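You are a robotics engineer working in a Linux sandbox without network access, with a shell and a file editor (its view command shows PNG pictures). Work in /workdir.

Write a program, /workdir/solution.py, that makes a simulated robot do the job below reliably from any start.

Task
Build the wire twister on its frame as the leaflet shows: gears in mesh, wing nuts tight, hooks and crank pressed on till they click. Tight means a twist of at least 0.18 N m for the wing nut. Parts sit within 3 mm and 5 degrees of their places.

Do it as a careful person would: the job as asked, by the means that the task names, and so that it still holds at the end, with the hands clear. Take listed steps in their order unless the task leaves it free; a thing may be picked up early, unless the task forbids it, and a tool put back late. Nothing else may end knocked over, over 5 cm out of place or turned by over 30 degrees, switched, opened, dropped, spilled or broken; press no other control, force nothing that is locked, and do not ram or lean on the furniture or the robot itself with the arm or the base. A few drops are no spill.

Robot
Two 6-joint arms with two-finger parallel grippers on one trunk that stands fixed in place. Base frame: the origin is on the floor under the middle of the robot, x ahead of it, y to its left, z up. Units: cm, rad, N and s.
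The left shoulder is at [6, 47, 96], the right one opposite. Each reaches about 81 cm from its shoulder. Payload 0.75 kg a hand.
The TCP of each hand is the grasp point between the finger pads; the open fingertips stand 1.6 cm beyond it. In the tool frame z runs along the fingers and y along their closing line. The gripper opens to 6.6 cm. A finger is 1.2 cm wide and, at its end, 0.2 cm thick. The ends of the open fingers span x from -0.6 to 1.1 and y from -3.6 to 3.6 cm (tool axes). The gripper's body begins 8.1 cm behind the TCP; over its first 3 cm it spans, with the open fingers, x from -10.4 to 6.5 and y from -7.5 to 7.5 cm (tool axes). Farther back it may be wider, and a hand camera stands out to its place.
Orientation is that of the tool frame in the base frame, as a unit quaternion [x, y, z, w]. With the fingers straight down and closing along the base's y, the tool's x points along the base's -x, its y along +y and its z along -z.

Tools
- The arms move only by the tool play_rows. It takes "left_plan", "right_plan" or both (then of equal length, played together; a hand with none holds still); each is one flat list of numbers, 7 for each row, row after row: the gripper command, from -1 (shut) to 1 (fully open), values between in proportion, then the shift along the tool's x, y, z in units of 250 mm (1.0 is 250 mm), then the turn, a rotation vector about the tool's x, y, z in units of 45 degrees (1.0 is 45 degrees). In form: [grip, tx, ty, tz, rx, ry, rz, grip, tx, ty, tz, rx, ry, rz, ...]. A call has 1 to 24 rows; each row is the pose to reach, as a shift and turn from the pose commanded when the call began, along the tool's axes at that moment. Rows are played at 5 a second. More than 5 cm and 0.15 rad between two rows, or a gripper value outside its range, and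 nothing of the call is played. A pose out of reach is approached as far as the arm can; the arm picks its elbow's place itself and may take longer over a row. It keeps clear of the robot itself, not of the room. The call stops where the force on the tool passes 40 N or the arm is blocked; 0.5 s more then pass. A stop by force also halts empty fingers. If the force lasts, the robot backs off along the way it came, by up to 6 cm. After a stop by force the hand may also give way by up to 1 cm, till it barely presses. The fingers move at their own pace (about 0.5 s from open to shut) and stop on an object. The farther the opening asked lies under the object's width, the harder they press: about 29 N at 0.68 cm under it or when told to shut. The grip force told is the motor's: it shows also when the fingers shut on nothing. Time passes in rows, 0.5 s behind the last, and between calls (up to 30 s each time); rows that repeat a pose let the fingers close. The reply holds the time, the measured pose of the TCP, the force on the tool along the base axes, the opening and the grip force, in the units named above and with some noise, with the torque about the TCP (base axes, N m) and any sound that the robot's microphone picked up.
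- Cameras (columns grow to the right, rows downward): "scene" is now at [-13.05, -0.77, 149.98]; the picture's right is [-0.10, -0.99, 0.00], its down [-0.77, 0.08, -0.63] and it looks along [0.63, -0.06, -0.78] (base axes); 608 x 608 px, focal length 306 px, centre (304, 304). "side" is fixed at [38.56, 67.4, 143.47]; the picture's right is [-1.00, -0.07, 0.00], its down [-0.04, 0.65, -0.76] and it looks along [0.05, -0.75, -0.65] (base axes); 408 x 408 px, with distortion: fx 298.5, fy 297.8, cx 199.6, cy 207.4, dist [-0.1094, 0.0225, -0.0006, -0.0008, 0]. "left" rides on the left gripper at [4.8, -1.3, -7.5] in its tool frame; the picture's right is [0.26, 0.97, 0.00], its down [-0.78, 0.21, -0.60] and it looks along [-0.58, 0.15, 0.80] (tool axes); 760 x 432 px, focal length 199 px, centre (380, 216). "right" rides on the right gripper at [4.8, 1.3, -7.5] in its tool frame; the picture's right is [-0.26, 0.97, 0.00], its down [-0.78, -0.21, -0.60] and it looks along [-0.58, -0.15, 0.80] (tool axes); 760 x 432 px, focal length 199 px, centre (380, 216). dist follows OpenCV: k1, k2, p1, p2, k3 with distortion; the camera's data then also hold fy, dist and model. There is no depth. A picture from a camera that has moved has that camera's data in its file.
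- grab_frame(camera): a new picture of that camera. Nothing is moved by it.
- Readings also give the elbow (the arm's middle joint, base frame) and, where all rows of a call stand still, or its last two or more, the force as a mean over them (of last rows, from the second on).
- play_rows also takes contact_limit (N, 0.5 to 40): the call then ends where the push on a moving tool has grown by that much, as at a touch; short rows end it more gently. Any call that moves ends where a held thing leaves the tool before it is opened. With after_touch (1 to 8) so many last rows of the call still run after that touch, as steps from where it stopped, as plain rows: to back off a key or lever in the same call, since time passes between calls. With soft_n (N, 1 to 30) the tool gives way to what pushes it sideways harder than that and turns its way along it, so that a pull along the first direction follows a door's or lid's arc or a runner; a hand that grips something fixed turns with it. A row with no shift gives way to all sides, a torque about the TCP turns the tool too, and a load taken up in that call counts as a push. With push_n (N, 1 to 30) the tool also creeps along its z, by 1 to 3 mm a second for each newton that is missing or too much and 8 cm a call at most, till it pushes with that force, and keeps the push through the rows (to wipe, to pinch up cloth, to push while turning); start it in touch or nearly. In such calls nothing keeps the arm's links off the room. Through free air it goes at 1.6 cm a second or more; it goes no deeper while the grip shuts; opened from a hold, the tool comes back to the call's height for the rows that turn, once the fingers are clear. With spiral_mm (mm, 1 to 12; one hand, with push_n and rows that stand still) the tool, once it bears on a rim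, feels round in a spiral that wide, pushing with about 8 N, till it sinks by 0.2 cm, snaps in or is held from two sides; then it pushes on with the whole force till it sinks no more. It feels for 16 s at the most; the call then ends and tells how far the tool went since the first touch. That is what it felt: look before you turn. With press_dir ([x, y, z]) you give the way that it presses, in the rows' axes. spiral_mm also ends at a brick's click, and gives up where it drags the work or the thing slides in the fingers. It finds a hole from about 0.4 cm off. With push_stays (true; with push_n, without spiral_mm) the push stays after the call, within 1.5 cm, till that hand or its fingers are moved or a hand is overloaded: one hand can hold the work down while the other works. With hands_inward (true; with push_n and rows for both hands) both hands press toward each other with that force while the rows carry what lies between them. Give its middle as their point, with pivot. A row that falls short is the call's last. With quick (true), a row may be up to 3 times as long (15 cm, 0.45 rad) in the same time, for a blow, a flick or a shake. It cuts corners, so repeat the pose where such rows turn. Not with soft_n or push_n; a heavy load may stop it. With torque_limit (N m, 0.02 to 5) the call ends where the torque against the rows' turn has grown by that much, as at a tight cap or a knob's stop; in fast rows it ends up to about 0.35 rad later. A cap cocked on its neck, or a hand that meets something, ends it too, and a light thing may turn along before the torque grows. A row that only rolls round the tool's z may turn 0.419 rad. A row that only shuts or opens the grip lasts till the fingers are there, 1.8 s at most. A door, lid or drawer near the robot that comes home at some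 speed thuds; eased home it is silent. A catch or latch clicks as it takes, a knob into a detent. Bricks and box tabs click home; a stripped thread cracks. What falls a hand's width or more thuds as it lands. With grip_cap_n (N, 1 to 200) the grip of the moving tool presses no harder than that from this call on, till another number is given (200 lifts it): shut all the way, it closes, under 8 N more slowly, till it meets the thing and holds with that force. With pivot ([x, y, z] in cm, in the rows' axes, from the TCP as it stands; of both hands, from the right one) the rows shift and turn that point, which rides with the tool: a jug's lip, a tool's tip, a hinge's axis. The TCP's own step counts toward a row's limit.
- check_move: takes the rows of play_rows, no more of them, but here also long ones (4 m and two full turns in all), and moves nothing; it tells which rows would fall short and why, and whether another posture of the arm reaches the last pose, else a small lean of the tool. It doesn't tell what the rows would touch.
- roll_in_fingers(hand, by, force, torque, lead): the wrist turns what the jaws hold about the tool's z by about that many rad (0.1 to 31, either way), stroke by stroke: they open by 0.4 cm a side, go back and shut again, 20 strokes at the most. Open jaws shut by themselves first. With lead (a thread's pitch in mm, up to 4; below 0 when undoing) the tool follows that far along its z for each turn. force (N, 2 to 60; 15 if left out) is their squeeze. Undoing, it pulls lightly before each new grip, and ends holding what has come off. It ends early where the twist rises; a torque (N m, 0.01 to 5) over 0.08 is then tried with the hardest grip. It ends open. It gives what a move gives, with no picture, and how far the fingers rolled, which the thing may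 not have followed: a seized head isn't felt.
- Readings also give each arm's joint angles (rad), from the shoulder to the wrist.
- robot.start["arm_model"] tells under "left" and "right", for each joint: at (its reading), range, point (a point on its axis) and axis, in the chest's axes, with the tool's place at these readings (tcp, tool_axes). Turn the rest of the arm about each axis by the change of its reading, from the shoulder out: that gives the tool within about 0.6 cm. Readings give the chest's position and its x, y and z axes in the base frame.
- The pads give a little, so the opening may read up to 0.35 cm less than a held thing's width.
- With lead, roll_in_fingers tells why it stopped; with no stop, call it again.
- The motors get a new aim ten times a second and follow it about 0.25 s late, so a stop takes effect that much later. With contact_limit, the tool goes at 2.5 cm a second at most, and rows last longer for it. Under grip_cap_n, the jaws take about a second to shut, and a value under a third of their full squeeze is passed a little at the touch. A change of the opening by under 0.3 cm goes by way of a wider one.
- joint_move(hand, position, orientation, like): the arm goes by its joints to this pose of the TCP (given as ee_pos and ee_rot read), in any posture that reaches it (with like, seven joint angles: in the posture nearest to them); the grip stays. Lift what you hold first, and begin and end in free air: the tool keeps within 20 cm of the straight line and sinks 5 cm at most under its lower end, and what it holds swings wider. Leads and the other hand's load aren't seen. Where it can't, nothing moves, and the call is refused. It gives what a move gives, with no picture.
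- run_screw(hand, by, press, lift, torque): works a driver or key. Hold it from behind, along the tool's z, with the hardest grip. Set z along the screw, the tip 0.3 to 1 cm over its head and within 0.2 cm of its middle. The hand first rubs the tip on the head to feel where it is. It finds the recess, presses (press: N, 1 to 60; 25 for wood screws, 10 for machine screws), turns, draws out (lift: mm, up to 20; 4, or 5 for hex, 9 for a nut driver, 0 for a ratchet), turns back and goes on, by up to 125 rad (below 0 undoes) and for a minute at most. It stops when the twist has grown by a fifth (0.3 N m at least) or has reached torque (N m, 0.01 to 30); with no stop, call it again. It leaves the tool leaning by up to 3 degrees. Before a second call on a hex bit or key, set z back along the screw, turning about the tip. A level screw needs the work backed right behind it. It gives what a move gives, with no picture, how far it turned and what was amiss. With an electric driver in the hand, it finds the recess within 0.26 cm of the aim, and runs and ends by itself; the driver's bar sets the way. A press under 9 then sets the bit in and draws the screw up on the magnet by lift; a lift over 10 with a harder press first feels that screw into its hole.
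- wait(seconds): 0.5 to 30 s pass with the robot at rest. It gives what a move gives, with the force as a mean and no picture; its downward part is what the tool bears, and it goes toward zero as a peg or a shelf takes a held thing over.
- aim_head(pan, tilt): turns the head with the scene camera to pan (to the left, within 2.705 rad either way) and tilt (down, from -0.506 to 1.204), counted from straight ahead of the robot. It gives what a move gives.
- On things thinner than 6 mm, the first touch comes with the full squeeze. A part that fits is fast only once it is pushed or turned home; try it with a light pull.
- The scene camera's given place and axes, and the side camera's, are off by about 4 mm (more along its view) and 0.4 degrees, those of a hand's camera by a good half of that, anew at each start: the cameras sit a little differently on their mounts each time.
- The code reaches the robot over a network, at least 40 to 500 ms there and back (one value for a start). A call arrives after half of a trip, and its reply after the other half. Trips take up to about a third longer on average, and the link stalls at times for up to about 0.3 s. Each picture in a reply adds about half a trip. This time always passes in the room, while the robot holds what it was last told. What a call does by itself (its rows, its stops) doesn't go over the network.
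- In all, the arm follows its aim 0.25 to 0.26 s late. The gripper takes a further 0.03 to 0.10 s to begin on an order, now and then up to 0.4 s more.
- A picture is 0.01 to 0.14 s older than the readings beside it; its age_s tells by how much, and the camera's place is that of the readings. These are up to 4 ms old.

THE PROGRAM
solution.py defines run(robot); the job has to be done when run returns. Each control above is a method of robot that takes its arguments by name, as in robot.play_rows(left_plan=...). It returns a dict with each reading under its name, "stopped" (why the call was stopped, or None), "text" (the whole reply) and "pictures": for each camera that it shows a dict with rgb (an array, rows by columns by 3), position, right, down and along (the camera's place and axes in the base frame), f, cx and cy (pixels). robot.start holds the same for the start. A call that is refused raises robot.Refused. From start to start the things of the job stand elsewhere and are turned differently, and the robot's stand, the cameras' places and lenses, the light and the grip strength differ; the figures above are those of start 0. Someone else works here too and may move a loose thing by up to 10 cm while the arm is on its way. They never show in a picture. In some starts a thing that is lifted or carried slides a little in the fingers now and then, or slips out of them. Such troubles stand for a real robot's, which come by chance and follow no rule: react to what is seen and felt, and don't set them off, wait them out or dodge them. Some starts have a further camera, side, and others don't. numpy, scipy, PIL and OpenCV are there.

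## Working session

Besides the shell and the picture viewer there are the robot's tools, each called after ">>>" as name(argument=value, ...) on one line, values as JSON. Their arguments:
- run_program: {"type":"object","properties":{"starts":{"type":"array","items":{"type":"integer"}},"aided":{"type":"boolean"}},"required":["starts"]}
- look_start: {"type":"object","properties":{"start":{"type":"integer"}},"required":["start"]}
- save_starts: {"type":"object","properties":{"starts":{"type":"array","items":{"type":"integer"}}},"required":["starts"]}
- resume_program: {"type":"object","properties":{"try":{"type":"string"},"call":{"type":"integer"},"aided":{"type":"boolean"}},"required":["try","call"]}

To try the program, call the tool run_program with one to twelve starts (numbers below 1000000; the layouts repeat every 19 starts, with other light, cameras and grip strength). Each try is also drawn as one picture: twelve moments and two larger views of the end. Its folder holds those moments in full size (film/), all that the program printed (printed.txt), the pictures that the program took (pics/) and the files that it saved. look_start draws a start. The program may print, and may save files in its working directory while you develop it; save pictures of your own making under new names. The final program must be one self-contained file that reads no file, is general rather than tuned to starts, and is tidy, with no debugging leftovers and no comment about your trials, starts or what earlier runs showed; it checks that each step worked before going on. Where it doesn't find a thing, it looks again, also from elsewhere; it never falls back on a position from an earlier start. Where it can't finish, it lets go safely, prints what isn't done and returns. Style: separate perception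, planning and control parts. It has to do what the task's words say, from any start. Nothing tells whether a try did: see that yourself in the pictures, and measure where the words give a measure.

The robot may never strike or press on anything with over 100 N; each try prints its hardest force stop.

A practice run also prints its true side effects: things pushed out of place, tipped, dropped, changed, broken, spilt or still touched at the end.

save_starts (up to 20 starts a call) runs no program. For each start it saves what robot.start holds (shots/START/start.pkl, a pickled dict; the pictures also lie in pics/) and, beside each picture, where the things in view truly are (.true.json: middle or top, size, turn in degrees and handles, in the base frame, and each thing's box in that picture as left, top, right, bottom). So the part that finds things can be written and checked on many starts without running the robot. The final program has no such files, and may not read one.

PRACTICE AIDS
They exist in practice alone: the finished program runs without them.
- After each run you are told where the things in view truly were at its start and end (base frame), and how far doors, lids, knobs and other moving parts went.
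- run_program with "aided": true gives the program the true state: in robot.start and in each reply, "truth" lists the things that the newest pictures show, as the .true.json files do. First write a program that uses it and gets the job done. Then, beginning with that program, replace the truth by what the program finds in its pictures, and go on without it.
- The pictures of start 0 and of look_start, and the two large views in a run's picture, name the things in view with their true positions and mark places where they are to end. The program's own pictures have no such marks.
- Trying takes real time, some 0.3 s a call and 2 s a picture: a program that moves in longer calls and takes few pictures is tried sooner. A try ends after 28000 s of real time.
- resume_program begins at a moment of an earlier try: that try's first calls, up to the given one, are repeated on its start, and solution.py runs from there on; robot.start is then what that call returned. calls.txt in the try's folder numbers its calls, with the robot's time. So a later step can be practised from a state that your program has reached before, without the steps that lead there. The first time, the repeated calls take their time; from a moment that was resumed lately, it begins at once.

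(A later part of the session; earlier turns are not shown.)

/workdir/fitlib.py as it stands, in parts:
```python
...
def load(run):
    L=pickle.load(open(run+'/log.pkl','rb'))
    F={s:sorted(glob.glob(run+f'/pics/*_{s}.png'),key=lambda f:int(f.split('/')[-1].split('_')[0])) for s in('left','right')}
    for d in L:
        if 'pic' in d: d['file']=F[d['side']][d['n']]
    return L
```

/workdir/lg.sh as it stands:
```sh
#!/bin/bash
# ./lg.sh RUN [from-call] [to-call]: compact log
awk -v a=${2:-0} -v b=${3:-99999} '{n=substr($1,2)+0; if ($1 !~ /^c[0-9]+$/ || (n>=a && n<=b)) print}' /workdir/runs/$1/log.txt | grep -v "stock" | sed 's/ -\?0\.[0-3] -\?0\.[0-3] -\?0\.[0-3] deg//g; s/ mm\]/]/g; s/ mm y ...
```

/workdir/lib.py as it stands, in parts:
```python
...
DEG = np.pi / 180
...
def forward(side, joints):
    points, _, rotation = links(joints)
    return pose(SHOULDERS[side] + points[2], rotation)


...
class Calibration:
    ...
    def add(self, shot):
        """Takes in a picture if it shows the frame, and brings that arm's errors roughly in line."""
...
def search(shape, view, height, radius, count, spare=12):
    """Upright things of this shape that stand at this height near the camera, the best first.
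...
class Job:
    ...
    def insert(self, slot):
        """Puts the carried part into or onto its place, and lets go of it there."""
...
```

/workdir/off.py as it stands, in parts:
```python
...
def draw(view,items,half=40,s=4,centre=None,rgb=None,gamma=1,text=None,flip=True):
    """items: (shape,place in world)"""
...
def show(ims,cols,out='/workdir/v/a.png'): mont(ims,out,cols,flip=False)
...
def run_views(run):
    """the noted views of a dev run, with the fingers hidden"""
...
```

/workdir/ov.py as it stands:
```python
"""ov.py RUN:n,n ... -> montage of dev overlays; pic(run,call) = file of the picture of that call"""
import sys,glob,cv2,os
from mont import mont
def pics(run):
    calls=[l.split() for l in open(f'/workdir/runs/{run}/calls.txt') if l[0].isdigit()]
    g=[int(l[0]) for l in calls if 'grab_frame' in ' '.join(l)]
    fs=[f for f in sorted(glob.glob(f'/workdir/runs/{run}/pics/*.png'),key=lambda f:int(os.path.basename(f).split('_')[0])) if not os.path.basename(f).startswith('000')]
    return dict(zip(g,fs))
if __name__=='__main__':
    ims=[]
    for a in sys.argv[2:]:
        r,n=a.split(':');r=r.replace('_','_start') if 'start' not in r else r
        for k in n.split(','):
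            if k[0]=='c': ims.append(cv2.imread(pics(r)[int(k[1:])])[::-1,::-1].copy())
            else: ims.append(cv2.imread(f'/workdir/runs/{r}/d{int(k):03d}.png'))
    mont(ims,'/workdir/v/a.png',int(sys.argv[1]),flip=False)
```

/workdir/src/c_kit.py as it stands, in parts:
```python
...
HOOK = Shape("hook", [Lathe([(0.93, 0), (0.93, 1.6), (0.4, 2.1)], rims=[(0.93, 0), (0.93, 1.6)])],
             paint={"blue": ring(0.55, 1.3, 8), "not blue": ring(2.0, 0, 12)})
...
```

```bash
cd /workdir; cat > /tmp/a1.py <<'E'
from ds import *
for run,c,name in (('033_start36',190,'large'),('033_start41',105,'bush'),('033_start41',311,'bush')):
    d=pickle.load(open(f'runs/{run}/dev.pkl','rb'))
    print('==',run,c)
    for m in d['moves']:
        if c-2<=m['call']<=c+1: print(m['call'],m['side'],m['n'],forward(m['side'],m['q0'])[:3,3],forward(m['side'],m['q'])[:3,3],forward(m['side'],m['target'])[:3,3],m['t'])
    seen=set()
    for k,tr in d['truth']:
        if c-8<=k<=c+60:
            for t in tr:
                if name in t['name'] and 'centre' in t:
                    key=(tuple(np.round(t['centre'],0)),t['tilt'])
                    if key not in seen: seen.add(key);print('  ',k,t['centre'],t['tilt'],t['yaw'],t['foot_top_z'])
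print(d['truth'][0][1][:2])
E
PYTHONPATH=/workdir python3 /tmp/a1.py; grep -n "^10[3-6]\|^31[01]" runs/033_start41/calls.txt | cut -c1-200; cat runs/033_start41/printed.txt | cut -c1-200
```

```text
103:103 318.7 s play_rows
104:104 321.1 s play_rows
105:105 323.5 s play_rows
106:106 325.8 s play_rows
310:310 935.2 s play_rows
311:311 937.6 s play_rows
Setback: the right arm was stopped on its way.
Setback: a bush is not where it was seen.
Setback: a bush is not where it was seen.
Setback: the left arm was stopped on its way.
Setback: there is no way to pass a bush to the right hand.
Setback: there is no way to pass a bush to the right hand.
Giving up: there is no way to pass a bush to the right hand
Not done: near bush, left bush, large gear, left gear, far gear, near gear, crank gear, far sleeve, near sleeve, cover, near wing nut, far wing nut, left hook, far hook, near hook, crank.Traceback (most recent call last):
  File "/tmp/a1.py", line 1, in <module>
    from ds import *
  File "/workdir/ds.py", line 2, in <module>
    from off import *
  File "/workdir/off.py", line 3, in <module>
    from lib import *
  File "/workdir/lib.py", line 10, in <module>
    import cv2
ModuleNotFoundError: No module named 'cv2'
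```

```bash
cd /workdir; python3 ov.py 2 033_41:c109,c315 033_36:c194,c198; ./lg.sh 033_start39 270 300 | head -40
```

```text
c270 held 1.05 .53 [.2 0 .0] #57 T(.9 -1.7 .1)
c270 frame .66 [.9 .3 .0] #58
c270 large .08 [.1 -.4 0 mm 0 .0 2.7 deg] #59 T(1.1 -.1 -.1 mm yaw -3 tilt 0)
c273 mouth miss [.4 .4 1.6]
c274 lowered [.5 .0 4.0]
c275 pressed [.4 0 .3]
c279 frame .55 [-1.5 -.1 0] #60
c279 large .73 [1.3 .3 0] #61 T(1.4 -.7 -.1)
c279 slot 1.05 [.6 .1 .0 mm .0 0 -.6 deg] #62 T(2.0 -.2 -.1 mm yaw 1 tilt 0)
c279 CHECKPOINT 10 t=632 cpu=134 rss=326
c279 PLAN crank gear right [18. 3.7 48.44] .27 [ 64.57 -32.72 74.61]
c281 look .94 [-.7 .7 0 mm 0 .0 .4 deg] #63 T(2.0 -.4 -.1)
c283 hover 1.05 [.5 -.3 -.7] #64 T(1.5 -.1 .6)
c285 closed 1.21 [-.1 .1 -.1] [1.36 .01 4.44]
c288 held 1.21 .55 [.1 -.1 0] #65 T(1.7 -2.0 -.5 mm yaw 1 tilt 0)
c288 frame .54 [.5 .2 0] #66
c288 large .51 [1.1 1.3 .0] #67 T(1.1 -2.0 -.1)
c290 mouth miss [.3 -.3 -2.1]
c291 lowered [-.9 -.5 2.5]
c292 pressed [-.4 -.4 .1]
c296 frame .54 [-.1 -.4 0] #68
c296 large .76 [1.1 1.3 .0] #69 T(1.2 -1.6 -.1)
c296 slot .89 [.4 .2 0] #70 T(2.0 -.9 -.1)
c296 CHECKPOINT 11 t=666 cpu=139 rss=326
c298 PLAN sleeve left [ 39. -49.26 -49.52] 2.11 [58.69 28.59 74.01]
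c300 look .85 [-2.1 3.3 0] #71 T(4.1 -4.2 -.1)
```

View /workdir/v/a.png

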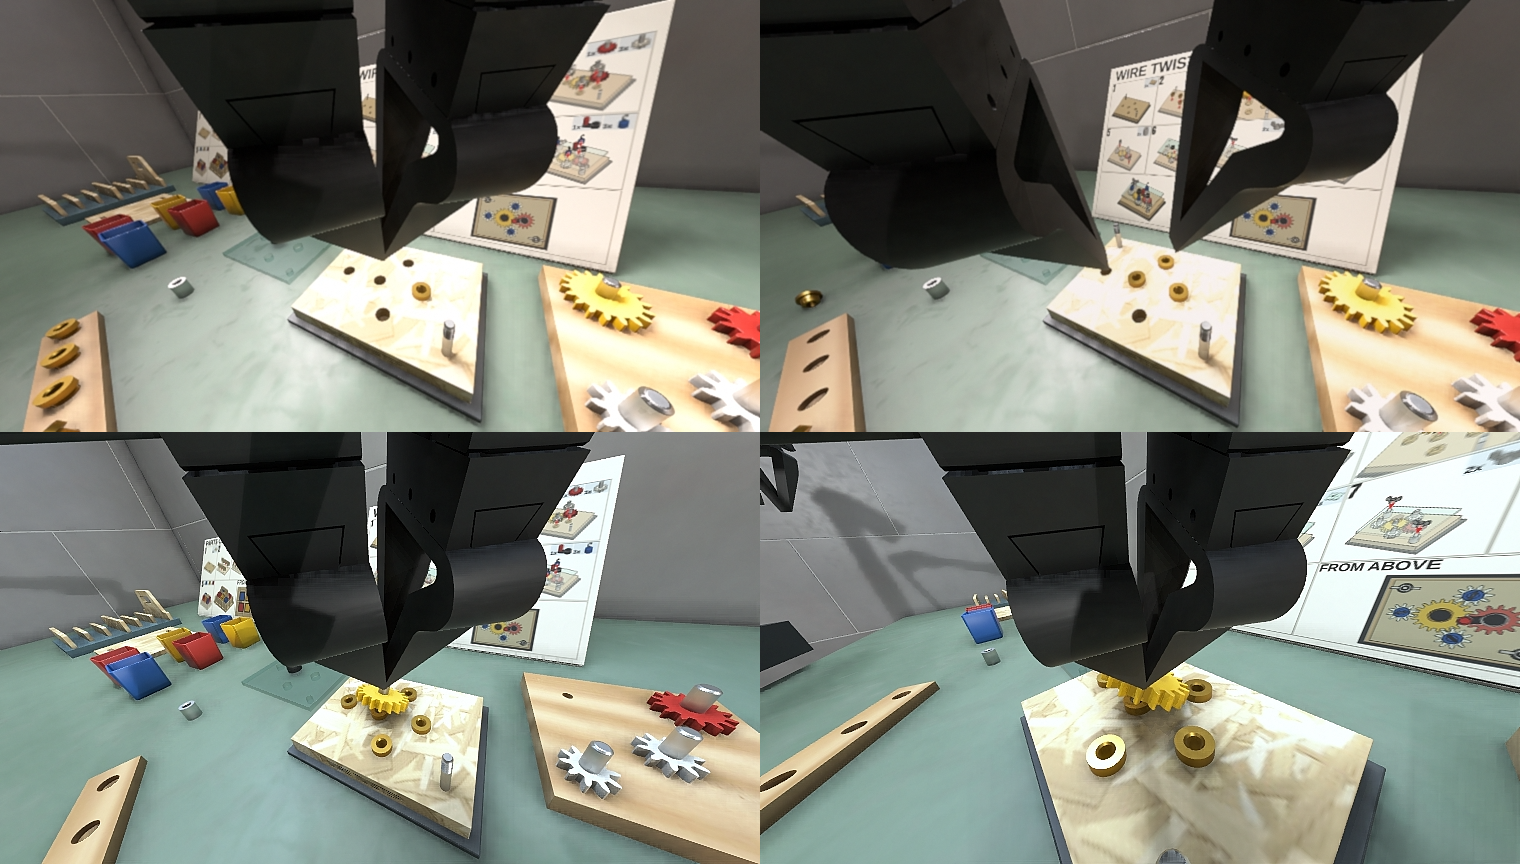

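```bash
cd /workdir; sed -i '1i import sys;sys.path.insert(0,"/workdir")' /tmp/a1.py; python3 /tmp/a1.py; ./lg.sh 033_start39 300 400 | cut -c1-150 | head -90
```

```text
== 033_start36 190
189 right 4 [ 66.75 -21.59  78.74] [ 66.77 -21.62  80.76] [ 66.77 -21.63  80.94] 460.9
190 right 15 [ 66.77 -21.62  80.76] [55.63 -2.84 82.73] [55.82 -3.03 82.7 ] 464.9
191 right 4 [55.63 -2.84 82.73] [55.71 -2.99 88.49] [55.71 -2.93 88.81] 467.0
   182 [67.3, -22.4, 76.6] 0 -87.0 [74.6, 78.7]
   189 [67.3, -22.4, 78.7] 0 -87.0 [76.6, 80.7]
   190 [57.3, -3.7, 78.6] 29 -61.0 [74.8, 82.4]
== 033_start41 105
104 right 4 [36.58 11.12 77.39] [36.59 11.05 79.31] [36.56 11.12 79.59] 321.1
105 right 18 [36.59 11.05 79.31] [40.81  9.4  85.8 ] [60.49 -6.55 80.74] 323.5
106 right 3 [40.81  9.4  85.8 ] [40.28  9.75 88.56] [40.78  9.42 88.66] 325.8
   97 [38.0, 27.0, 75.5] 0 -99.0 [74.6, 76.4]
   97 [37.3, 22.1, 75.5] 0 -99.0 [74.6, 76.4]
   97 [36.5, 17.1, 75.5] 0 -99.0 [74.6, 76.4]
   97 [35.7, 12.2, 75.5] 0 -99.0 [74.6, 76.4]
   97 [56.5, -8.4, 76.3] 0 -127.0 [75.4, 77.2]
   104 [35.8, 12.1, 77.5] 0 -100.0 [76.6, 78.4]
   105 [35.5, 12.2, 75.7] 43 -138.0 [74.1, 77.2]
== 033_start41 311
310 left 4 [36.27 25.37 77.18] [36.13 25.49 79.44] [36.37 25.35 79.44] 935.2
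311 left 27 [36.13 25.49 79.44] [38.19 22.5  86.68] [51.79 -6.14 81.06] 937.6
312 left 4 [38.19 22.5  86.68] [38.31 22.97 92.43] [38.36 22.57 92.16] 940.1
   303 [37.9, 26.9, 75.5] 0 -99.0 [74.6, 76.4]
   303 [56.5, -3.5, 76.3] 0 -152.0 [75.4, 77.2]
   303 [60.2, -5.7, 76.3] 0 -158.0 [75.4, 77.2]
   303 [35.5, 12.3, 75.7] 44 -138.0 [74.1, 77.2]
   303 [56.5, -8.4, 76.3] 0 -127.0 [75.4, 77.2]
   309 [37.8, 27.0, 75.5] 2 -97.0 [74.6, 76.5]
   310 [37.5, 27.2, 77.7] 2 -97.0 [76.8, 78.6]
   311 [35.8, 38.0, 74.9] 75 -119.0 [73.3, 76.5]
   312 [38.3, 38.7, 74.9] 75 11.0 [73.3, 76.5]
[{'name': 'flanged bush', 'centre': [38.1, 27.1, 75.5], 'size': [2.0, 2.0, 1.8], 'yaw': -99.0, 'tilt': 0, 'foot_top_z': [74.6, 76.4]}, {'name': 'flanged bush', 'centre': [37.3, 22.2, 75.5], 'size': [2.0, 2.0, 1.8], 'yaw': -99.0, 'tilt': 0, 'foot_top_z': [74.6, 76.4]}]
c300 look .85 [-2.1 3.3 0] #71 T(4.1 -4.2 -.1)
c302 hover .73 [2.2 -2.1 -1.8] #72 T(1.9 -2.1 1.7)
c305 closed 1.64 [-.4 .9 -1.6 mm .1 .4 .2 deg] [1.19 .02 2.24]
c308 held 1.64 .73 [.1 -.3 -.1] #73 T(2.1 -1.9 .3)
c308 frame .59 [.3 1.5 0] #74
c313 mouth miss [-.8 .9 -1.9 mm .2 .5 .2 deg]
c314 lowered [.8 -.7 4.2 mm .4 -.5 -.5 deg]
c315 pressed [-.1 .9 .4]
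c319 frame .45 [-.2 -.2 0] #75
c319 slot .34 [-.1 -.7 0] #76 T(3.0 -1.8 -.1)
c319 CHECKPOINT 12 t=714 cpu=145 rss=326
c320 TEXT play_rows stopped in row 6 (left hand): the force on the tool passed its limit at 40 N (the readings are from after the stop); the commanded
c320 SETBACK the left arm was stopped on its way
c326 frame .62 [-8.1 4.4 .0 mm 0 .0 5.3 deg] #77
c357 relay at [30. 4. 74.01]
c357 PLAN sleeve left [ . -18.67 -60.83] .00 [51.58 31.6 74.01]
c359 look .88 [-.6 1.7 0] #78 T(2.8 -1.7 -.1)
c361 hover .83 [.3 .0 -1.1] #79 T(2.5 -1.7 1.0)
c365 closed 1.65 [.9 -.3 .6] [.23 . 2.11]
c369 held 1.65 .61 [.0 -.1 0] #80 T(2.4 .5 -2.1 mm yaw 0 tilt 1)
c375 PLAN sleeve right [ . 64.8 37.99] .00 [30. 4. 74.01]
c377 look .82 [1.4 .2 .0] #81 T(1.6 -1.2 -.1)
c379 hover .83 [-.1 -.3 .1] #82 T(1.7 -.9 -.2)
c382 closed 1.64 [-.4 .0 .3] [.34 .04 2.14]
c385 held 1.64 .61 [.1 .0 0] #83 T(1.3 -.2 .8)
c385 frame .50 [-.6 -.4 0] #84
c390 mouth miss [.5 .2 1.4]
c391 lowered [.1 .0 2.8]
c392 pressed [.5 0 -.3]
c396 frame .49 [.2 .3 0] #85
c396 slot .46 [-.4 -.5 0] #86 T(1.8 -.7 -.1)
c396 CHECKPOINT 13 t=884 cpu=182 rss=326
c398 PLAN cover left [ 36. -58.89 -56.64] 1.03 [58.95 17.78 74.01]
c400 look .79 [.7 -.7 -.1] #87 T(2.8 -16.1 -.1 mm yaw -89 tilt 0)
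```

```bash
cd /workdir; for s in 32 33 34 35 36 37 38 39 40 41 42 43; do echo "$s: $(grep -h 'SETBACK\|GAVE' runs/033_start$s/log.txt | cut -c1-70 | tr '\n' ';')"; done; cat > /tmp/a2.py <<'E'
import sys;sys.path.insert(0,"/workdir")
from ds import *
import re
for s in range(32,44):
    run=f'033_start{s}';d=pickle.load(open(f'runs/{run}/dev.pkl','rb'))
    # held T offsets
    for l in open(f'runs/{run}/log.txt'):
        m=re.match(r'c(\d+) held (\S+) (\S+) \[(\S+) (\S+) (\S+) mm (\S+) (\S+) (\S+) deg\] #(\d+)(.*)',l)
        if m:
            v=np.array([float(m.group(k)) for k in (4,5,6)]);t=re.search(r'tilt (\d+)',l)
            if np.abs(v).max()>1.2 or (t and int(t.group(1))>2): print(s,l.strip()[:150])
E
python3 /tmp/a2.py
```

```text
32: c66 SETBACK a bush is not where it was seen;c98 SETBACK a bush is not where it was seen;c144 SETBACK a bush is not where it was seen;c194 GAVE UP a bush is not where it was seen;
33: c246 SETBACK a sleeve is not where it was seen;c266 SETBACK a sleeve is not where it was seen;c379 SETBACK no sleeve is to be found;c427 SETBACK no sleeve is to be found;c475 SETBACK no sleeve is to be found;c523 GAVE UP no sleeve is to be found;
34: c500 SETBACK a wing nut is not where it was seen;c545 SETBACK no wing nut is to be found;c601 SETBACK a wing nut is not where it was seen;c656 GAVE UP a wing nut is not where it was seen;
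35: 
36: c190 SETBACK the right arm was stopped on its way;c239 SETBACK no large gear is to be found;c287 SETBACK no large gear is to be found;c335 GAVE UP no large gear is to be found;
37: 
38: c282 SETBACK the left arm was stopped on its way;
39: c320 SETBACK the left arm was stopped on its way;c446 SETBACK the cover does not go into its place;
40: c564 SETBACK the frame does not slide to its place;
41: c105 SETBACK the right arm was stopped on its way;c158 SETBACK a bush is not where it was seen;c205 SETBACK a bush is not where it was seen;c311 SETBACK the left arm was stopped on its way;c364 SETBACK there is no way to pass a bush to the right hand;c417 SETBACK there is no way to pass a bush to the right hand;c470 GAVE UP there is no way to pass a bush to the right hand;
42: c185 SETBACK the middle bush does not go into its place;
43: c717 SETBACK the far hook does not go into its place;c760 SETBACK the fingers have missed a hook;c808 SETBACK a hook is not where it was seen;c854 GAVE UP a hook is not where it was seen;
34 c337 held 2.40 0.42 [-1.4 1.0 -2.5 mm 0.5 0.9 -0.1 deg] #86
35 c197 held 1.06 0.62 [-0.4 0.0 -7.9 mm -0.2 1.2 -1.1 deg] #33 T(-0.6 0.2 -4.2 mm yaw 0 tilt 2)
35 c543 held 3.48 0.63 [-0.7 -0.0 -2.3 mm 0.4 -0.0 0.0 deg] #108 T(-1.8 -0.0 -0.9 mm yaw 1 tilt 1)
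36 c150 held 1.89 0.73 [0.4 -0.2 1.6 mm 0.1 -0.3 0.0 deg] #23 T(-2.5 -1.6 0.3 mm yaw -0 tilt 0)
37 c126 held 1.90 0.64 [0.3 0.0 0.0 mm 0.0 0.0 0.0 deg] #15 T(-0.1 -0.7 1.2 mm yaw -0 tilt 3)
37 c667 held 1.79 0.94 [1.1 1.5 0.1 mm -0.1 -0.1 -0.0 deg] #127 T(0.1 -1.6 1.8 mm yaw 0 tilt 1)
39 c118 held 1.84 0.68 [0.1 -0.1 -0.0 mm -0.0 0.0 -0.0 deg] #11 T(1.1 -0.8 0.0 mm yaw 0 tilt 3)
39 c675 held 3.46 0.57 [-2.1 0.2 0.3 mm 0.1 0.1 0.0 deg] #123 T(1.5 -2.5 2.2 mm yaw 0 tilt 0)
40 c363 held 2.40 0.55 [2.0 -3.1 -1.3 mm 0.3 0.3 0.1 deg] #90 T(-2.9 -8.9 -1.4 mm yaw -89 tilt 1)
42 c251 held 1.85 0.58 [-1.0 -0.5 2.9 mm -0.6 0.5 0.0 deg] #29 T(-2.0 -6.2 -1.1 mm yaw -0 tilt 0)
42 c277 held 1.87 0.64 [-1.0 0.5 2.3 mm 0.6 0.4 0.0 deg] #35 T(-1.8 -8.0 -1.2 mm yaw 0 tilt 0)
42 c833 held 1.79 0.91 [2.1 2.6 -0.0 mm -0.0 -0.2 -0.0 deg] #141
42 c840 held 1.79 0.88 [2.2 2.6 -0.0 mm -0.1 -0.3 -0.0 deg] #143
43 c650 held 1.81 0.85 [1.4 1.5 0.1 mm 0.0 0.4 -0.0 deg] #123
43 c672 held 1.75 0.85 [3.0 3.9 -0.9 mm -0.1 0.3 0.0 deg] #129
43 c684 held 1.76 0.40 [4.9 5.8 0.9 mm 0.2 0.2 0.0 deg] #131
43 c707 held 1.77 0.09 [3.9 5.9 -10.2 mm 0.1 0.1 -0.0 deg] #135
43 c720 held 1.77 0.17 [6.2 4.4 -11.3 mm -0.1 -0.0 0.0 deg] #137
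```

```bash
cd /workdir; ./lg.sh 033_start43 636 765 | cut -c1-170; python3 ov.py 6 033_43:121,122,123,127,128,129,131,133,135,137,140,141
```

```text
c637 frame .48 [-.7 1.0 0 mm .0 .0 .4 deg] #120
c637 frame off its goal [-.7 5.8 0 mm 0 .0 2.1 deg]
c637 CHECKPOINT 16 t=1578 cpu=178 rss=326
c639 PLAN hook right [ 36. -25.46 53.69] 1.40 [ 53.99 -43.19 73.89]
c641 look .91 [.6 .8 0] #121
c643 hover .94 [.7 -.4 -.5] #122
c646 closed 1.81 [-2.3 -.4 -1.0] [ 1.14 -.15 2.12]
c650 held 1.81 .85 [1.4 1.5 .1 mm .0 .4 0 deg] #123
c650 frame .49 [-.1 .1 .0 mm .0 0 -.4 deg] #124
c651 mouth miss [-.4 .7 .2]
c652 lowered [.8 0 3.2]
c653 pressed 3 [-.3 -1.0 -.4] 1.81
c654 pressed 6 [.7 -.8 -.9] 1.81
c655 TEXT play_rows heard: snap
c655 pressed 10 [0 -.9 .5 mm -.4 .1 .1 deg] 1.81
c659 frame .52 [-.4 -.2 .0] #125
c659 slot 1.03 [.5 .9 0] #126
c659 CHECKPOINT 17 t=1630 cpu=186 rss=326
c659 PLAN hook right [36. 34.6 57.7] 1.31 [ 59.48 -42.7 73.89]
c662 look 1.07 [-.3 .0 0] #127
c664 hover 1.04 [1.1 .9 -1.0] #128
c668 closed 1.78 [-.7 -.1 .4 mm -.5 .2 0 deg] [.97 .02 2.08]
c672 held 1.75 .85 [3.0 3.9 -.9] #129
c672 frame .58 [.0 -.5 0] #130
c674 mouth miss [-.5 -.5 -1.7]
c675 lowered [.6 .4 3.0]
c676 pressed 3 [-1.5 -2.0 -6.8 mm -.7 .4 .1 deg] 1.75
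c677 pressed 6 [-1.4 -1.8 -6.6 mm -.5 .4 -.1 deg] 1.75
c678 pressed 10 [-.1 .6 -.4] 1.76
c679 pressed 15 [.4 -.3 1.6] 1.77
c680 pressed 20 [1.4 .6 1.4] 1.73
c681 pressed 25 [.8 .1 1.8 mm 0 -.4 -.1 deg] 1.73
c684 held 1.76 .40 [4.9 5.8 .9] #131
c684 frame .56 [.2 .1 0] #132
c686 mouth miss [.6 .3 .1]
c687 lowered [.8 .0 4.5]
c688 pressed 3 [-.5 -.7 -.6] 1.76
c689 pressed 6 [.1 .4 -.9] 1.76
c690 pressed 10 [-.6 .0 -.2] 1.76
c691 pressed 15 [.5 .7 0] 1.74
c692 pressed 20 [-.7 -.3 .2] 1.76
c693 pressed 25 [2.3 3.5 .6 mm 1.0 -.2 -.5 deg] 1.77
c696 held 1.77 -.14 [-.2 -.1 0] #133
c696 frame .59 [.1 .2 0] #134
c701 mouth miss [.7 -.2 .4]
c702 lowered [-.3 -.3 .8]
c703 rubbed [-1.2 .7 1.1]
c704 rubbed [-.5 -.7 1.0]
c707 held 1.77 .09 [3.9 5.9 -10.2] #135
c707 frame .59 [0 .0 0] #136
c708 mouth miss [-.2 -.2 -.5]
c709 lowered [1.3 .3 8.0]
c710 pressed 3 [1.8 .3 7.0 mm .4 -.6 -.1 deg] 1.77
c711 pressed 6 [1.6 .7 2.9 mm .5 -.2 -.3 deg] 1.77
c712 pressed 10 [2.5 1.6 3.1 mm .6 -.4 -.3 deg] 1.77
c713 pressed 15 [3.2 1.9 11.6 mm .7 -.9 -.2 deg] 1.77
c714 pressed 20 [6.1 5.0 11.8 mm 1.7 -1.4 -.5 deg] 1.77
c715 pressed 25 [5.4 4.4 11.6 mm 1.7 -1.2 -.7 deg] 1.77
c717 SETBACK the far hook does not go into its place
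c720 held 1.77 .17 [6.2 4.4 -11.3] #137
c726 frame .63 [-.2 0 0] #138
c754 PLAN hook right [ 36. -27.41 57.69] 1.31 [ 58.2 -44.64 73.89]
c756 look .58 [.5 1.8 0] #139
c758 hover .45 [-1.2 -.3 .1] #140
c760 closed 2.22 [-.7 .2 .3] [ .98 -.01 2.09]
c760 SETBACK the fingers have missed a hook
c764 frame .62 [.2 .2 .0] #141
```

View /workdir/v/a.png

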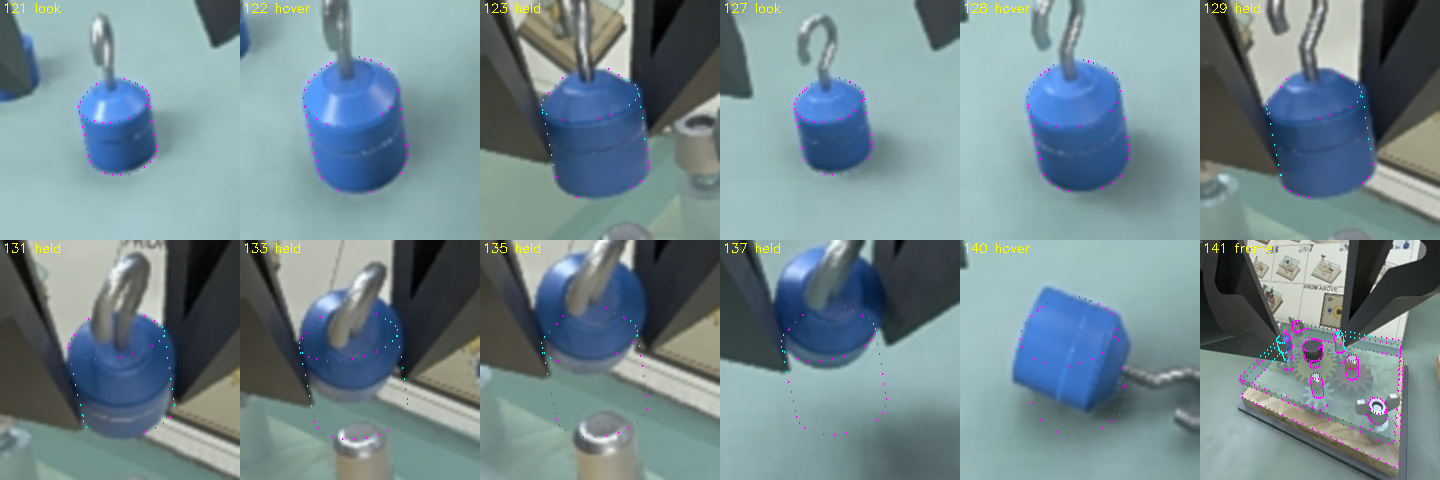

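```bash
cd /workdir; cat > /tmp/a3.py <<'E'
import sys;sys.path.insert(0,"/workdir")
from ds import *
import re
ims=[]
for s in (35,37,38,39,40,42,43):
    run=f'033_start{s}';V,d=run_views(run)
    L={int(re.search(r'#(\d+)',l).group(1)):l.strip() for l in open(f'runs/{run}/log.txt') if ' held ' in l and '#' in l}
    for v in V:
        if v['tag']=='held' and v['shape']=='hook':
            print(s,L[v['n']][:100],v['side'],'tilt %.0f'%(np.arccos(-v['camera'][2,2])/DEG))
            if len(ims)<24: ims.append(draw(v['v'],[(HOOK,v['place'])],half=(40,44),s=3,text=f"{s} #{v['n']} {v['opening']:.2f}",gamma=.7))
    del V
show(ims,8)
E
python3 /tmp/a3.py
```

```text
35 c677 held 1.76 0.92 [0.8 0.7 0.5 mm -0.2 0.1 0.0 deg] #121 right tilt 68
35 c701 held 1.77 0.88 [0.2 0.2 -0.0 mm -0.0 -0.0 -0.0 deg] #127 right tilt 66
35 c721 held 1.76 0.68 [0.1 0.1 -0.0 mm -0.0 0.0 -0.0 deg] #133 T(0.0 0.5 -2.4 mm yaw 0 tilt 1) right tilt 51
37 c642 held 1.76 0.83 [0.2 0.4 0.0 mm -0.0 0.0 0.0 deg] #121 right tilt 72
37 c667 held 1.79 0.94 [1.1 1.5 0.1 mm -0.1 -0.1 -0.0 deg] #127 T(0.1 -1.6 1.8 mm yaw 0 tilt 1) right tilt 69
37 c685 held 1.79 0.75 [-0.0 -0.1 -0.0 mm -0.0 0.0 0.0 deg] #133 right tilt 51
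38 c675 held 1.77 0.86 [-0.0 -0.0 -0.0 mm 0.0 -0.0 0.0 deg] #122 right tilt 72
38 c697 held 1.78 0.76 [-0.1 -0.2 -0.1 mm 0.0 -0.0 0.0 deg] #128 right tilt 69
38 c716 held 1.79 0.58 [0.3 0.2 0.0 mm 0.0 0.0 0.0 deg] #134 T(3.8 0.1 -0.5 mm yaw -0 tilt 0) right tilt 52
39 c813 held 1.79 0.92 [0.3 0.2 -0.0 mm 0.0 -0.0 0.0 deg] #136 right tilt 69
39 c834 held 1.78 0.88 [0.1 0.1 -0.0 mm 0.0 -0.0 -0.0 deg] #142 right tilt 66
39 c853 held 1.77 0.71 [0.0 -0.0 -0.0 mm 0.0 -0.0 -0.0 deg] #148 T(1.8 -0.2 0.1 mm yaw 0 tilt 1) right tilt 48
40 c777 held 1.79 0.80 [0.3 0.2 0.1 mm -0.0 0.0 -0.0 deg] #135 right tilt 69
40 c801 held 1.80 0.86 [0.4 0.3 0.1 mm -0.0 0.0 -0.0 deg] #141 T(-3.1 5.7 1.2 mm yaw -0 tilt 0) right tilt 69
40 c821 held 1.79 0.75 [0.1 -0.0 -0.0 mm 0.0 0.0 -0.0 deg] #147 right tilt 51
42 c810 held 1.77 0.91 [0.5 0.5 0.1 mm -0.0 -0.0 -0.0 deg] #135 right tilt 72
42 c833 held 1.79 0.91 [2.1 2.6 -0.0 mm -0.0 -0.2 -0.0 deg] #141 right tilt 72
42 c840 held 1.79 0.88 [2.2 2.6 -0.0 mm -0.1 -0.3 -0.0 deg] #143 right tilt 72
42 c861 held 1.79 0.74 [-0.2 -0.1 -0.1 mm 0.0 -0.0 0.0 deg] #149 T(-3.3 -6.3 0.1 mm yaw 0 tilt 1) right tilt 53
43 c650 held 1.81 0.85 [1.4 1.5 0.1 mm 0.0 0.4 -0.0 deg] #123 right tilt 72
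43 c672 held 1.75 0.85 [3.0 3.9 -0.9 mm -0.1 0.3 0.0 deg] #129 right tilt 72
43 c684 held 1.76 0.40 [4.9 5.8 0.9 mm 0.2 0.2 0.0 deg] #131 right tilt 73
43 c696 held 1.77 -0.14 [-0.2 -0.1 -0.0 mm 0.0 -0.0 0.0 deg] #133 right tilt 72
43 c707 held 1.77 0.09 [3.9 5.9 -10.2 mm 0.1 0.1 -0.0 deg] #135 right tilt 72
43 c720 held 1.77 0.17 [6.2 4.4 -11.3 mm -0.1 -0.0 0.0 deg] #137 right tilt 72
```

View /workdir/v/a.png

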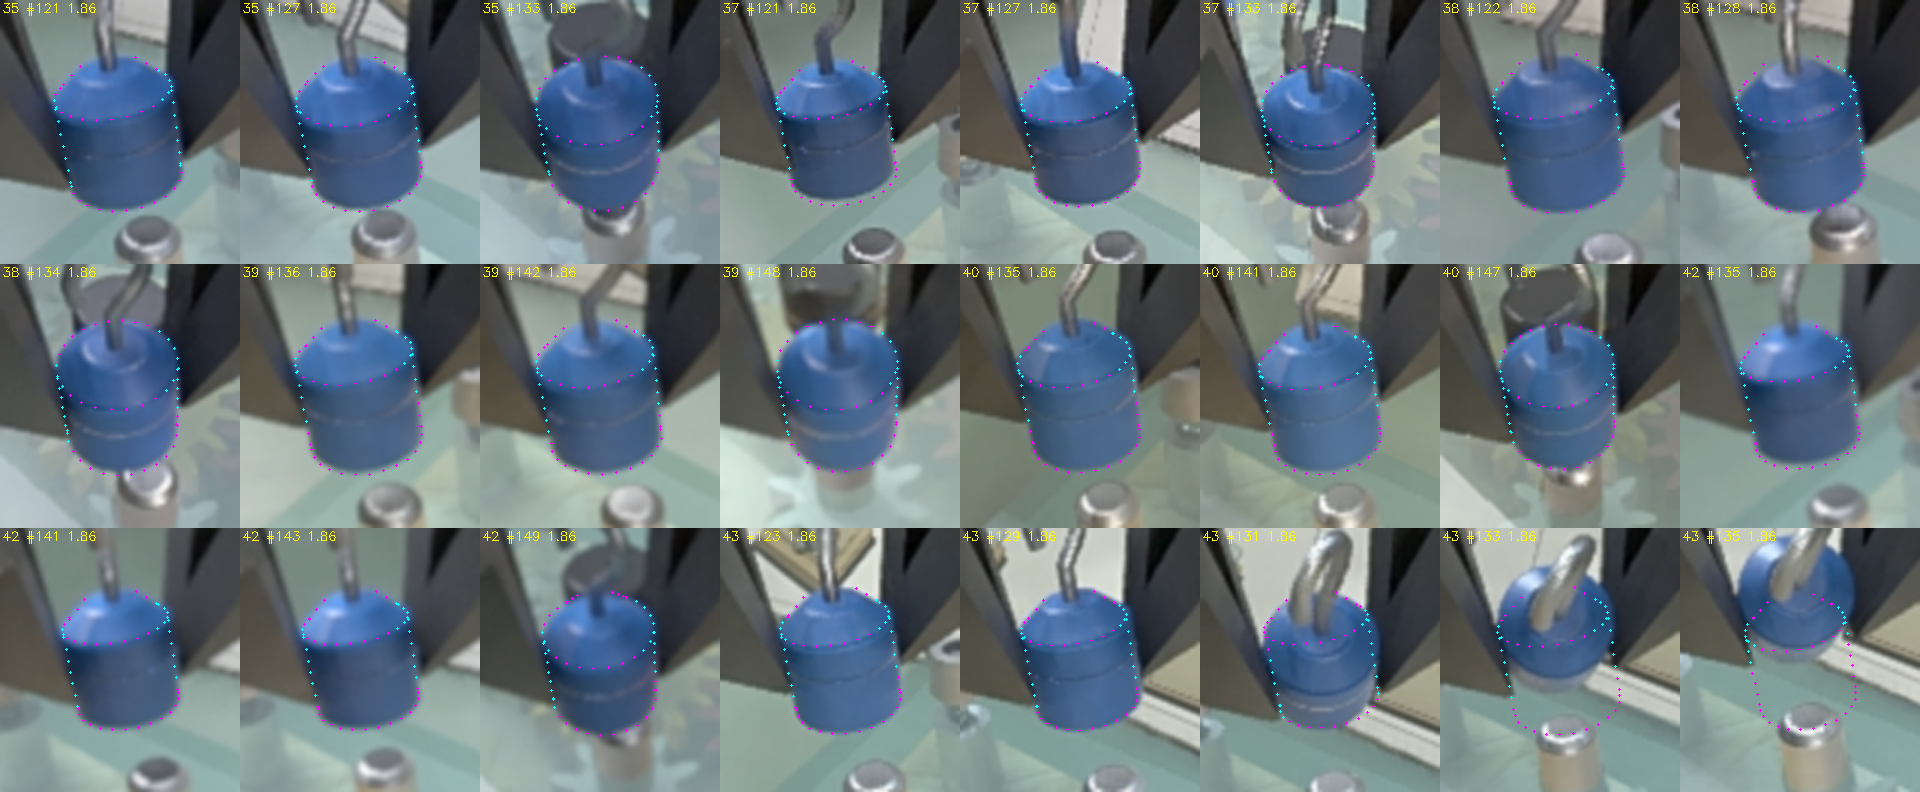

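```bash
cd /workdir; ./lg.sh 033_start39 398 500 | cut -c1-140; ./lg.sh 033_start40 500 530 | cut -c1-200 | head -30; grep -h "snap" -A1 runs/033_start*/log.txt | grep pressed | awk '{print $3}' | sort | uniq -c; python3 ov.py 5 033_39:88,89,90,92,94,98,100,101,102,103
```

```text
c398 PLAN cover left [ 36. -58.89 -56.64] 1.03 [58.95 17.78 74.01]
c400 look .79 [.7 -.7 -.1] #87 T(2.8 -16.1 -.1 mm yaw -89 tilt 0)
c402 hover .77 [-1.5 1.7 -1.1 mm 0 .1 .8 deg] #88 T(4.2 -17.8 1.0 mm yaw -90 tilt 0)
c405 closed 2.41 [-1.1 .5 .4] [ 1.33 -.05 2.55]
c408 held 2.41 .38 [.1 .1 -.1] #89 T(4.7 -18.8 -1.6 mm yaw -91 tilt 0)
c408 frame .25 [.6 .2 0] #90
c413 mouth miss [1.1 -.6 1.3]
c414 lowered [-1.5 2.3 -3.2 mm .7 .2 -.1 deg]
c415 rubbed [-.2 -.2 -3.0]
c416 rubbed [-.1 -.5 -2.7 mm -.1 .5 .5 deg]
c419 held 2.42 .39 [.0 .2 0] #91 T(3.8 -18.9 -2.5 mm yaw -91 tilt 1)
c419 frame .26 [-.2 .1 0] #92
c422 mouth miss [-.3 .1 .6]
c423 lowered [-1.4 1.7 -2.7 mm .5 .6 -.1 deg]
c424 rubbed [.3 -.2 -2.9]
c425 rubbed [-.1 -.7 -2.8 mm -.3 .4 .4 deg]
c428 held 2.41 .35 [.2 .1 -.1 mm .0 .0 -.6 deg] #93 T(3.6 -18.8 -1.3 mm yaw -92 tilt 0)
c428 frame .26 [.5 -.1 0] #94
c430 mouth miss [-.2 .1 1.0]
c431 lowered [-1.8 1.8 -2.3 mm .7 .6 .2 deg]
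c432 rubbed [-1.0 -.3 -2.9 mm -.1 .3 .4 deg]
c433 rubbed [-.9 -.9 -2.4]
c436 held 2.41 .32 [.1 .3 -.1] #95 T(4.4 -18.3 -4.7 mm yaw -93 tilt 2)
c436 frame .27 [-.4 .1 .0] #96
c441 mouth miss [-.1 .3 .4]
c442 lowered [-1.2 1.0 -2.6 mm .9 .4 -.3 deg]
c443 rubbed [.1 -.6 -3.2]
c444 rubbed [-.7 -1.3 -3.1]
c446 SETBACK the cover does not go into its place
c448 held 2.41 .38 [.3 .1 -.1 mm .0 .0 -1.3 deg] #97 T(3.7 -18.7 .4 mm yaw -93 tilt 0)
c456 frame .61 [.4 -.5 .0 mm .0 0 .4 deg] #98
c483 PLAN cover left [ 36. -58.97 -55.04] 1.05 [58.7 17.82 74.01]
c486 look .76 [1.0 -.7 -.1 mm .0 .0 -.4 deg] #99 T(2.0 -16.4 -.1 mm yaw -89 tilt 0)
c488 hover .80 [-1.2 1.4 -.8 mm .0 .0 .5 deg] #100 T(3.2 -17.8 .7 mm yaw -90 tilt 0)
c493 closed 2.41 [.8 .3 .1] [1.25 .08 2.65]
c496 held 2.38 .38 [.1 -.1 -.1] #101 T(3.9 -18.3 -1.0 mm yaw -90 tilt 0)
c496 frame .28 [.2 .9 .0] #102
c498 mouth miss [.7 .1 1.5]
c499 lowered [.0 .9 4.3 mm .2 .2 .5 deg]
c500 pressed [-.2 1.9 -10.9 mm .6 .6 .1 deg]
c500 TEXT play_rows stopped in row 3 (left hand): the force on the tool passed its limit at 40 N (the readings are from after the stop); the commanded pose is now the measured one
c500 drawn [1.5 22.7 -.3 mm 1.3 .4 .3 deg] [. 5.78 . ] 2.45
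c501 TEXT play_rows stopped in row 3 (left hand): the force on the tool passed its limit at 40 N (the readings are from after the stop); the commanded pose is now the measured one
c501 drawn [1.5 23.3 -.2 mm 1.8 1.0 .3 deg] [. 4.91 . ] 2.45
c502 TEXT play_rows stopped in row 3 (left hand): the force on the tool passed its limit at 40 N (the readings are from after the stop); the commanded pose is now the measured one
c502 drawn [1.3 23.7 -.2 mm 2.0 1.1 .2 deg] [. 4.18 . ] 2.45
c503 TEXT play_rows stopped in row 3 (left hand): the force on the tool passed its limit at 40 N (the readings are from after the stop); the commanded pose is now the measured one
c503 drawn [1.8 22.9 -.3 mm 2.1 1.1 .3 deg] [. 3.55 . ] 2.45
c504 TEXT play_rows stopped in row 3 (left hand): the force on the tool passed its limit at 40 N (the readings are from after the stop); the commanded pose is now the measured one
c504 drawn [1.8 22.6 -.3 mm 2.1 1.0 .4 deg] [. 3.02 . ] 2.45
c505 TEXT play_rows stopped in row 4 (left hand): the force on the tool passed its limit at 40 N (the readings are from after the stop); the commanded pose is now the measured one
c505 drawn [1.8 23.0 -.4 mm 2.1 .9 .6 deg] [. 2.56 . ] 2.41
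c506 TEXT play_rows stopped in row 3 (left hand): the force on the tool passed its limit at 40 N (the readings are from after the stop); the commanded pose is now the measured one
c506 drawn [1.8 23.0 -.5 mm 2.1 .9 .5 deg] [. 2.18 . ] 2.41
c507 TEXT play_rows stopped in row 4 (left hand): the force on the tool passed its limit at 40 N (the readings are from after the stop); the commanded pose is now the measured one
c507 drawn [2.3 22.7 -.4 mm 2.1 1.0 .6 deg] [. 1.85 . ] 2.41
c508 TEXT play_rows stopped in row 3 (left hand): the force on the tool passed its limit at 40 N (the readings are from after the stop); the commanded pose is now the measured one
c508 drawn [2.2 23.3 -.7 mm 2.1 1.0 .6 deg] [. 1.57 . ] 2.41
c509 TEXT play_rows stopped in row 3 (left hand): the force on the tool passed its limit at 40 N (the readings are from after the stop); the commanded pose is now the measured one
c509 drawn [2.3 23.3 -.7 mm 2.4 1.2 .7 deg] [. 1.34 . ] 2.41
c514 frame .45 [.7 .8 0 mm .0 .0 1.6 deg] #106
c514 frame off its goal [-10.3 -164.8 0 mm .0 .0 1.6 deg]
c514 PLAN cover left [ 36. -54.89 -54.89] 1.10 [55.86 -2.67 78.78]
c518 look .79 [.0 -.8 0] #107 T(-2.6 -9.5 .2 mm yaw -89 tilt 0)
c520 hover .77 [-.1 1.0 -.1] #108 T(-2.5 -10.5 .3 mm yaw -89 tilt 0)
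c524 closed 2.44 [.7 -.4 1.5] [1.13 .05 2.57]
c525 TEXT play_rows stopped in row 6 (left hand): the force on the tool passed its limit at 40 N (the readings are from after the stop); the commanded pose is now the measured one
c525 drawn [6.0 13.2 -.7 mm .5 .1 .6 deg] [.5 7.98 . ] 2.44
c526 TEXT play_rows stopped in row 4 (left hand): the force on the tool passed its limit at 40 N (the readings are from after the stop); the commanded pose is now the measured one
c526 drawn [2.6 23.5 -.7 mm 1.3 .4 .6 deg] [.42 6.79 . ] 2.44
      2 10
      1 15
     21 3
      1 6
```

View /workdir/v/a.png

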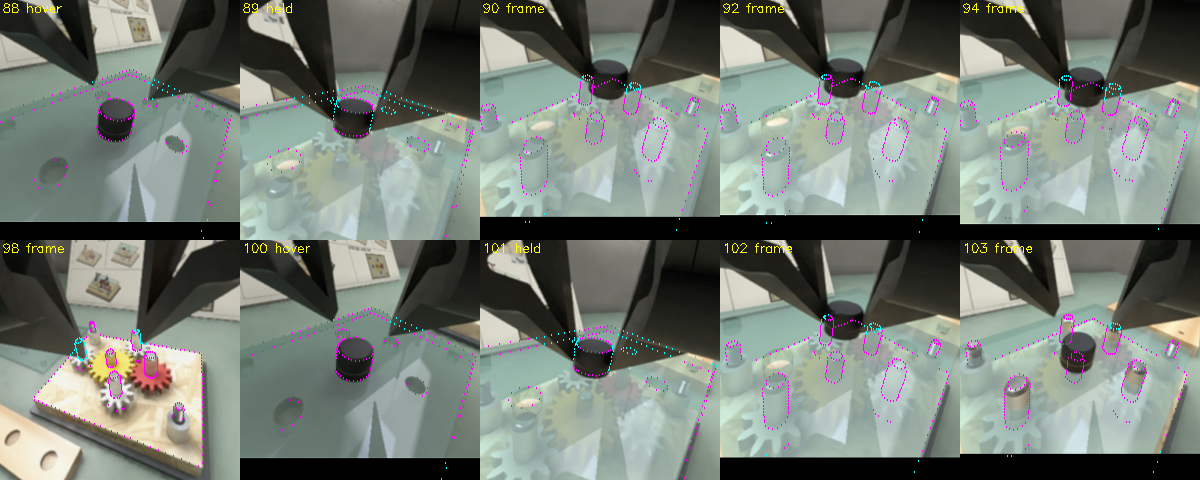

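```bash
cd /workdir; for s in 33 34 35 37 38 39 40 42 43; do echo "== $s"; ./lg.sh 033_start$s | awk '/PLAN cover/{n++} n>=1&&!done{print} /CHECKPOINT 14/{done=1}' | grep "PLAN\|held\|mouth\|lowered\|rubbed\|pressed\|wiggled\|slot" | tail -9 | cut -c1-110; done
```

```text
== 33
== 34
c326 PLAN cover left [ 39. -57.71 -45.94] 1.28 [60.29 18.48 73.97]
c337 held 2.40 .42 [-1.4 1.0 -2.5 mm .5 .9 -.1 deg] #86
c338 mouth miss [-.2 .1 .2]
c339 lowered [1.2 -.4 5.4 mm -.3 -.4 .2 deg]
c340 pressed [.6 -.3 .4]
c344 slot .98 [.4 0 -.1] #89
== 35
c346 PLAN cover left [ 39. -46.81 -52.08] 1.34 [62.69 18.35 74.17]
c357 held 2.44 .50 [.1 .1 .1] #86 T(-.2 -15.1 -3.5 mm yaw -90 tilt 0)
c362 mouth miss [1.0 -.7 4.6]
c363 lowered [-.1 -.8 8.1 mm -.5 -.1 -.1 deg]
c364 pressed [-.2 .4 -.2]
c368 slot .93 [.5 -.6 .1] #89 T(-1.4 -14.4 -1.8 mm yaw -90 tilt 0)
== 37
c325 PLAN cover left [ 39. -67.49 -56.66] 1.28 [62.23 17.74 73.98]
c335 held 2.43 .47 [0 0 .1] #86 T(-.3 -15.5 .4 mm yaw -90 tilt 0)
c337 mouth miss [-.1 -.3 1.9]
c338 lowered [1.2 -.6 7.6 mm .0 -.5 -.4 deg]
c339 pressed [.1 .7 .0 mm .4 -.2 0 deg]
c343 slot .83 [.1 -.4 -.1] #89 T(.2 -15.9 .3 mm yaw -91 tilt 0)
== 38
c353 PLAN cover left [ 39. -57.96 -54.49] 1.22 [62.49 17.02 74.03]
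c363 held 2.42 .53 [-.1 .1 0] #87 T(3.6 -16.0 -.3 mm yaw -90 tilt 0)
c368 mouth miss [-.6 -.4 1.6]
c369 lowered [.6 -.5 7.3]
c370 pressed [-.3 -.4 .2]
c374 slot .82 [.1 -.1 .0] #90 T(3.3 -16.9 -.3 mm yaw -90 tilt 0)
== 39
c444 rubbed [-.7 -1.3 -3.1]
c448 held 2.41 .38 [.3 .1 -.1 mm .0 .0 -1.3 deg] #97 T(3.7 -18.7 .4 mm yaw -93 tilt 0)
c483 PLAN cover left [ 36. -58.97 -55.04] 1.05 [58.7 17.82 74.01]
c496 held 2.38 .38 [.1 -.1 -.1] #101 T(3.9 -18.3 -1.0 mm yaw -90 tilt 0)
c498 mouth miss [.7 .1 1.5]
c499 lowered [.0 .9 4.3 mm .2 .2 .5 deg]
c500 pressed [-.2 1.9 -10.9 mm .6 .6 .1 deg]
c502 wiggled [1.2 -.9 -.8 mm .2 -.7 -.3 deg]
c506 slot .92 [.3 -.6 -.1] #104 T(3.0 -15.6 0 mm yaw -90 tilt 0)
== 40
c357 mouth miss [-1.2 -.9 .6]
c358 lowered [-1.4 .6 -2.8 mm .4 .4 -.2 deg]
c359 rubbed [-.6 .3 -2.6]
c360 rubbed [.0 -.5 -2.6]
c363 held 2.40 .55 [2.0 -3.1 -1.3] #90 T(-2.9 -8.9 -1.4 mm yaw -89 tilt 1)
c368 mouth miss [0 -.3 3.2]
c369 lowered [.9 -1.0 7.8 mm -.1 -.4 0 deg]
c370 pressed [.2 -.1 .3]
c374 slot .82 [.2 -.4 -.1] #93 T(-2.7 -8.8 .3 mm yaw -89 tilt 0)
== 42
c478 PLAN cover left [ 39. -57.69 -48.65] 1.22 [59.73 18.8 74.06]
c489 held 2.41 .61 [.2 -.1 0] #100
c494 mouth miss [-.3 1.0 -3.0]
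c495 lowered [.6 -.4 6.2]
c496 pressed [-.9 .5 -.1]
c500 slot .90 [.7 -.3 .0 mm .0 0 -.4 deg] #103
== 43
c304 PLAN cover left [ 39. -59.74 -50.89] 1.35 [58.52 16.99 73.89]
c314 held 2.41 .56 [-.1 .1 .2] #86 T(-6.8 -17.8 1.3 mm yaw -91 tilt 0)
c319 mouth miss [1.2 -.9 3.6 mm -.1 -.4 .0 deg]
c320 lowered [.4 -.3 5.3 mm 0 -.4 -.3 deg]
c321 pressed [.4 -.4 .6 mm .3 -.4 -.3 deg]
c325 slot .79 [.2 .2 0] #89 T(-6.7 -17.9 1.2 mm yaw -90 tilt 0)
```

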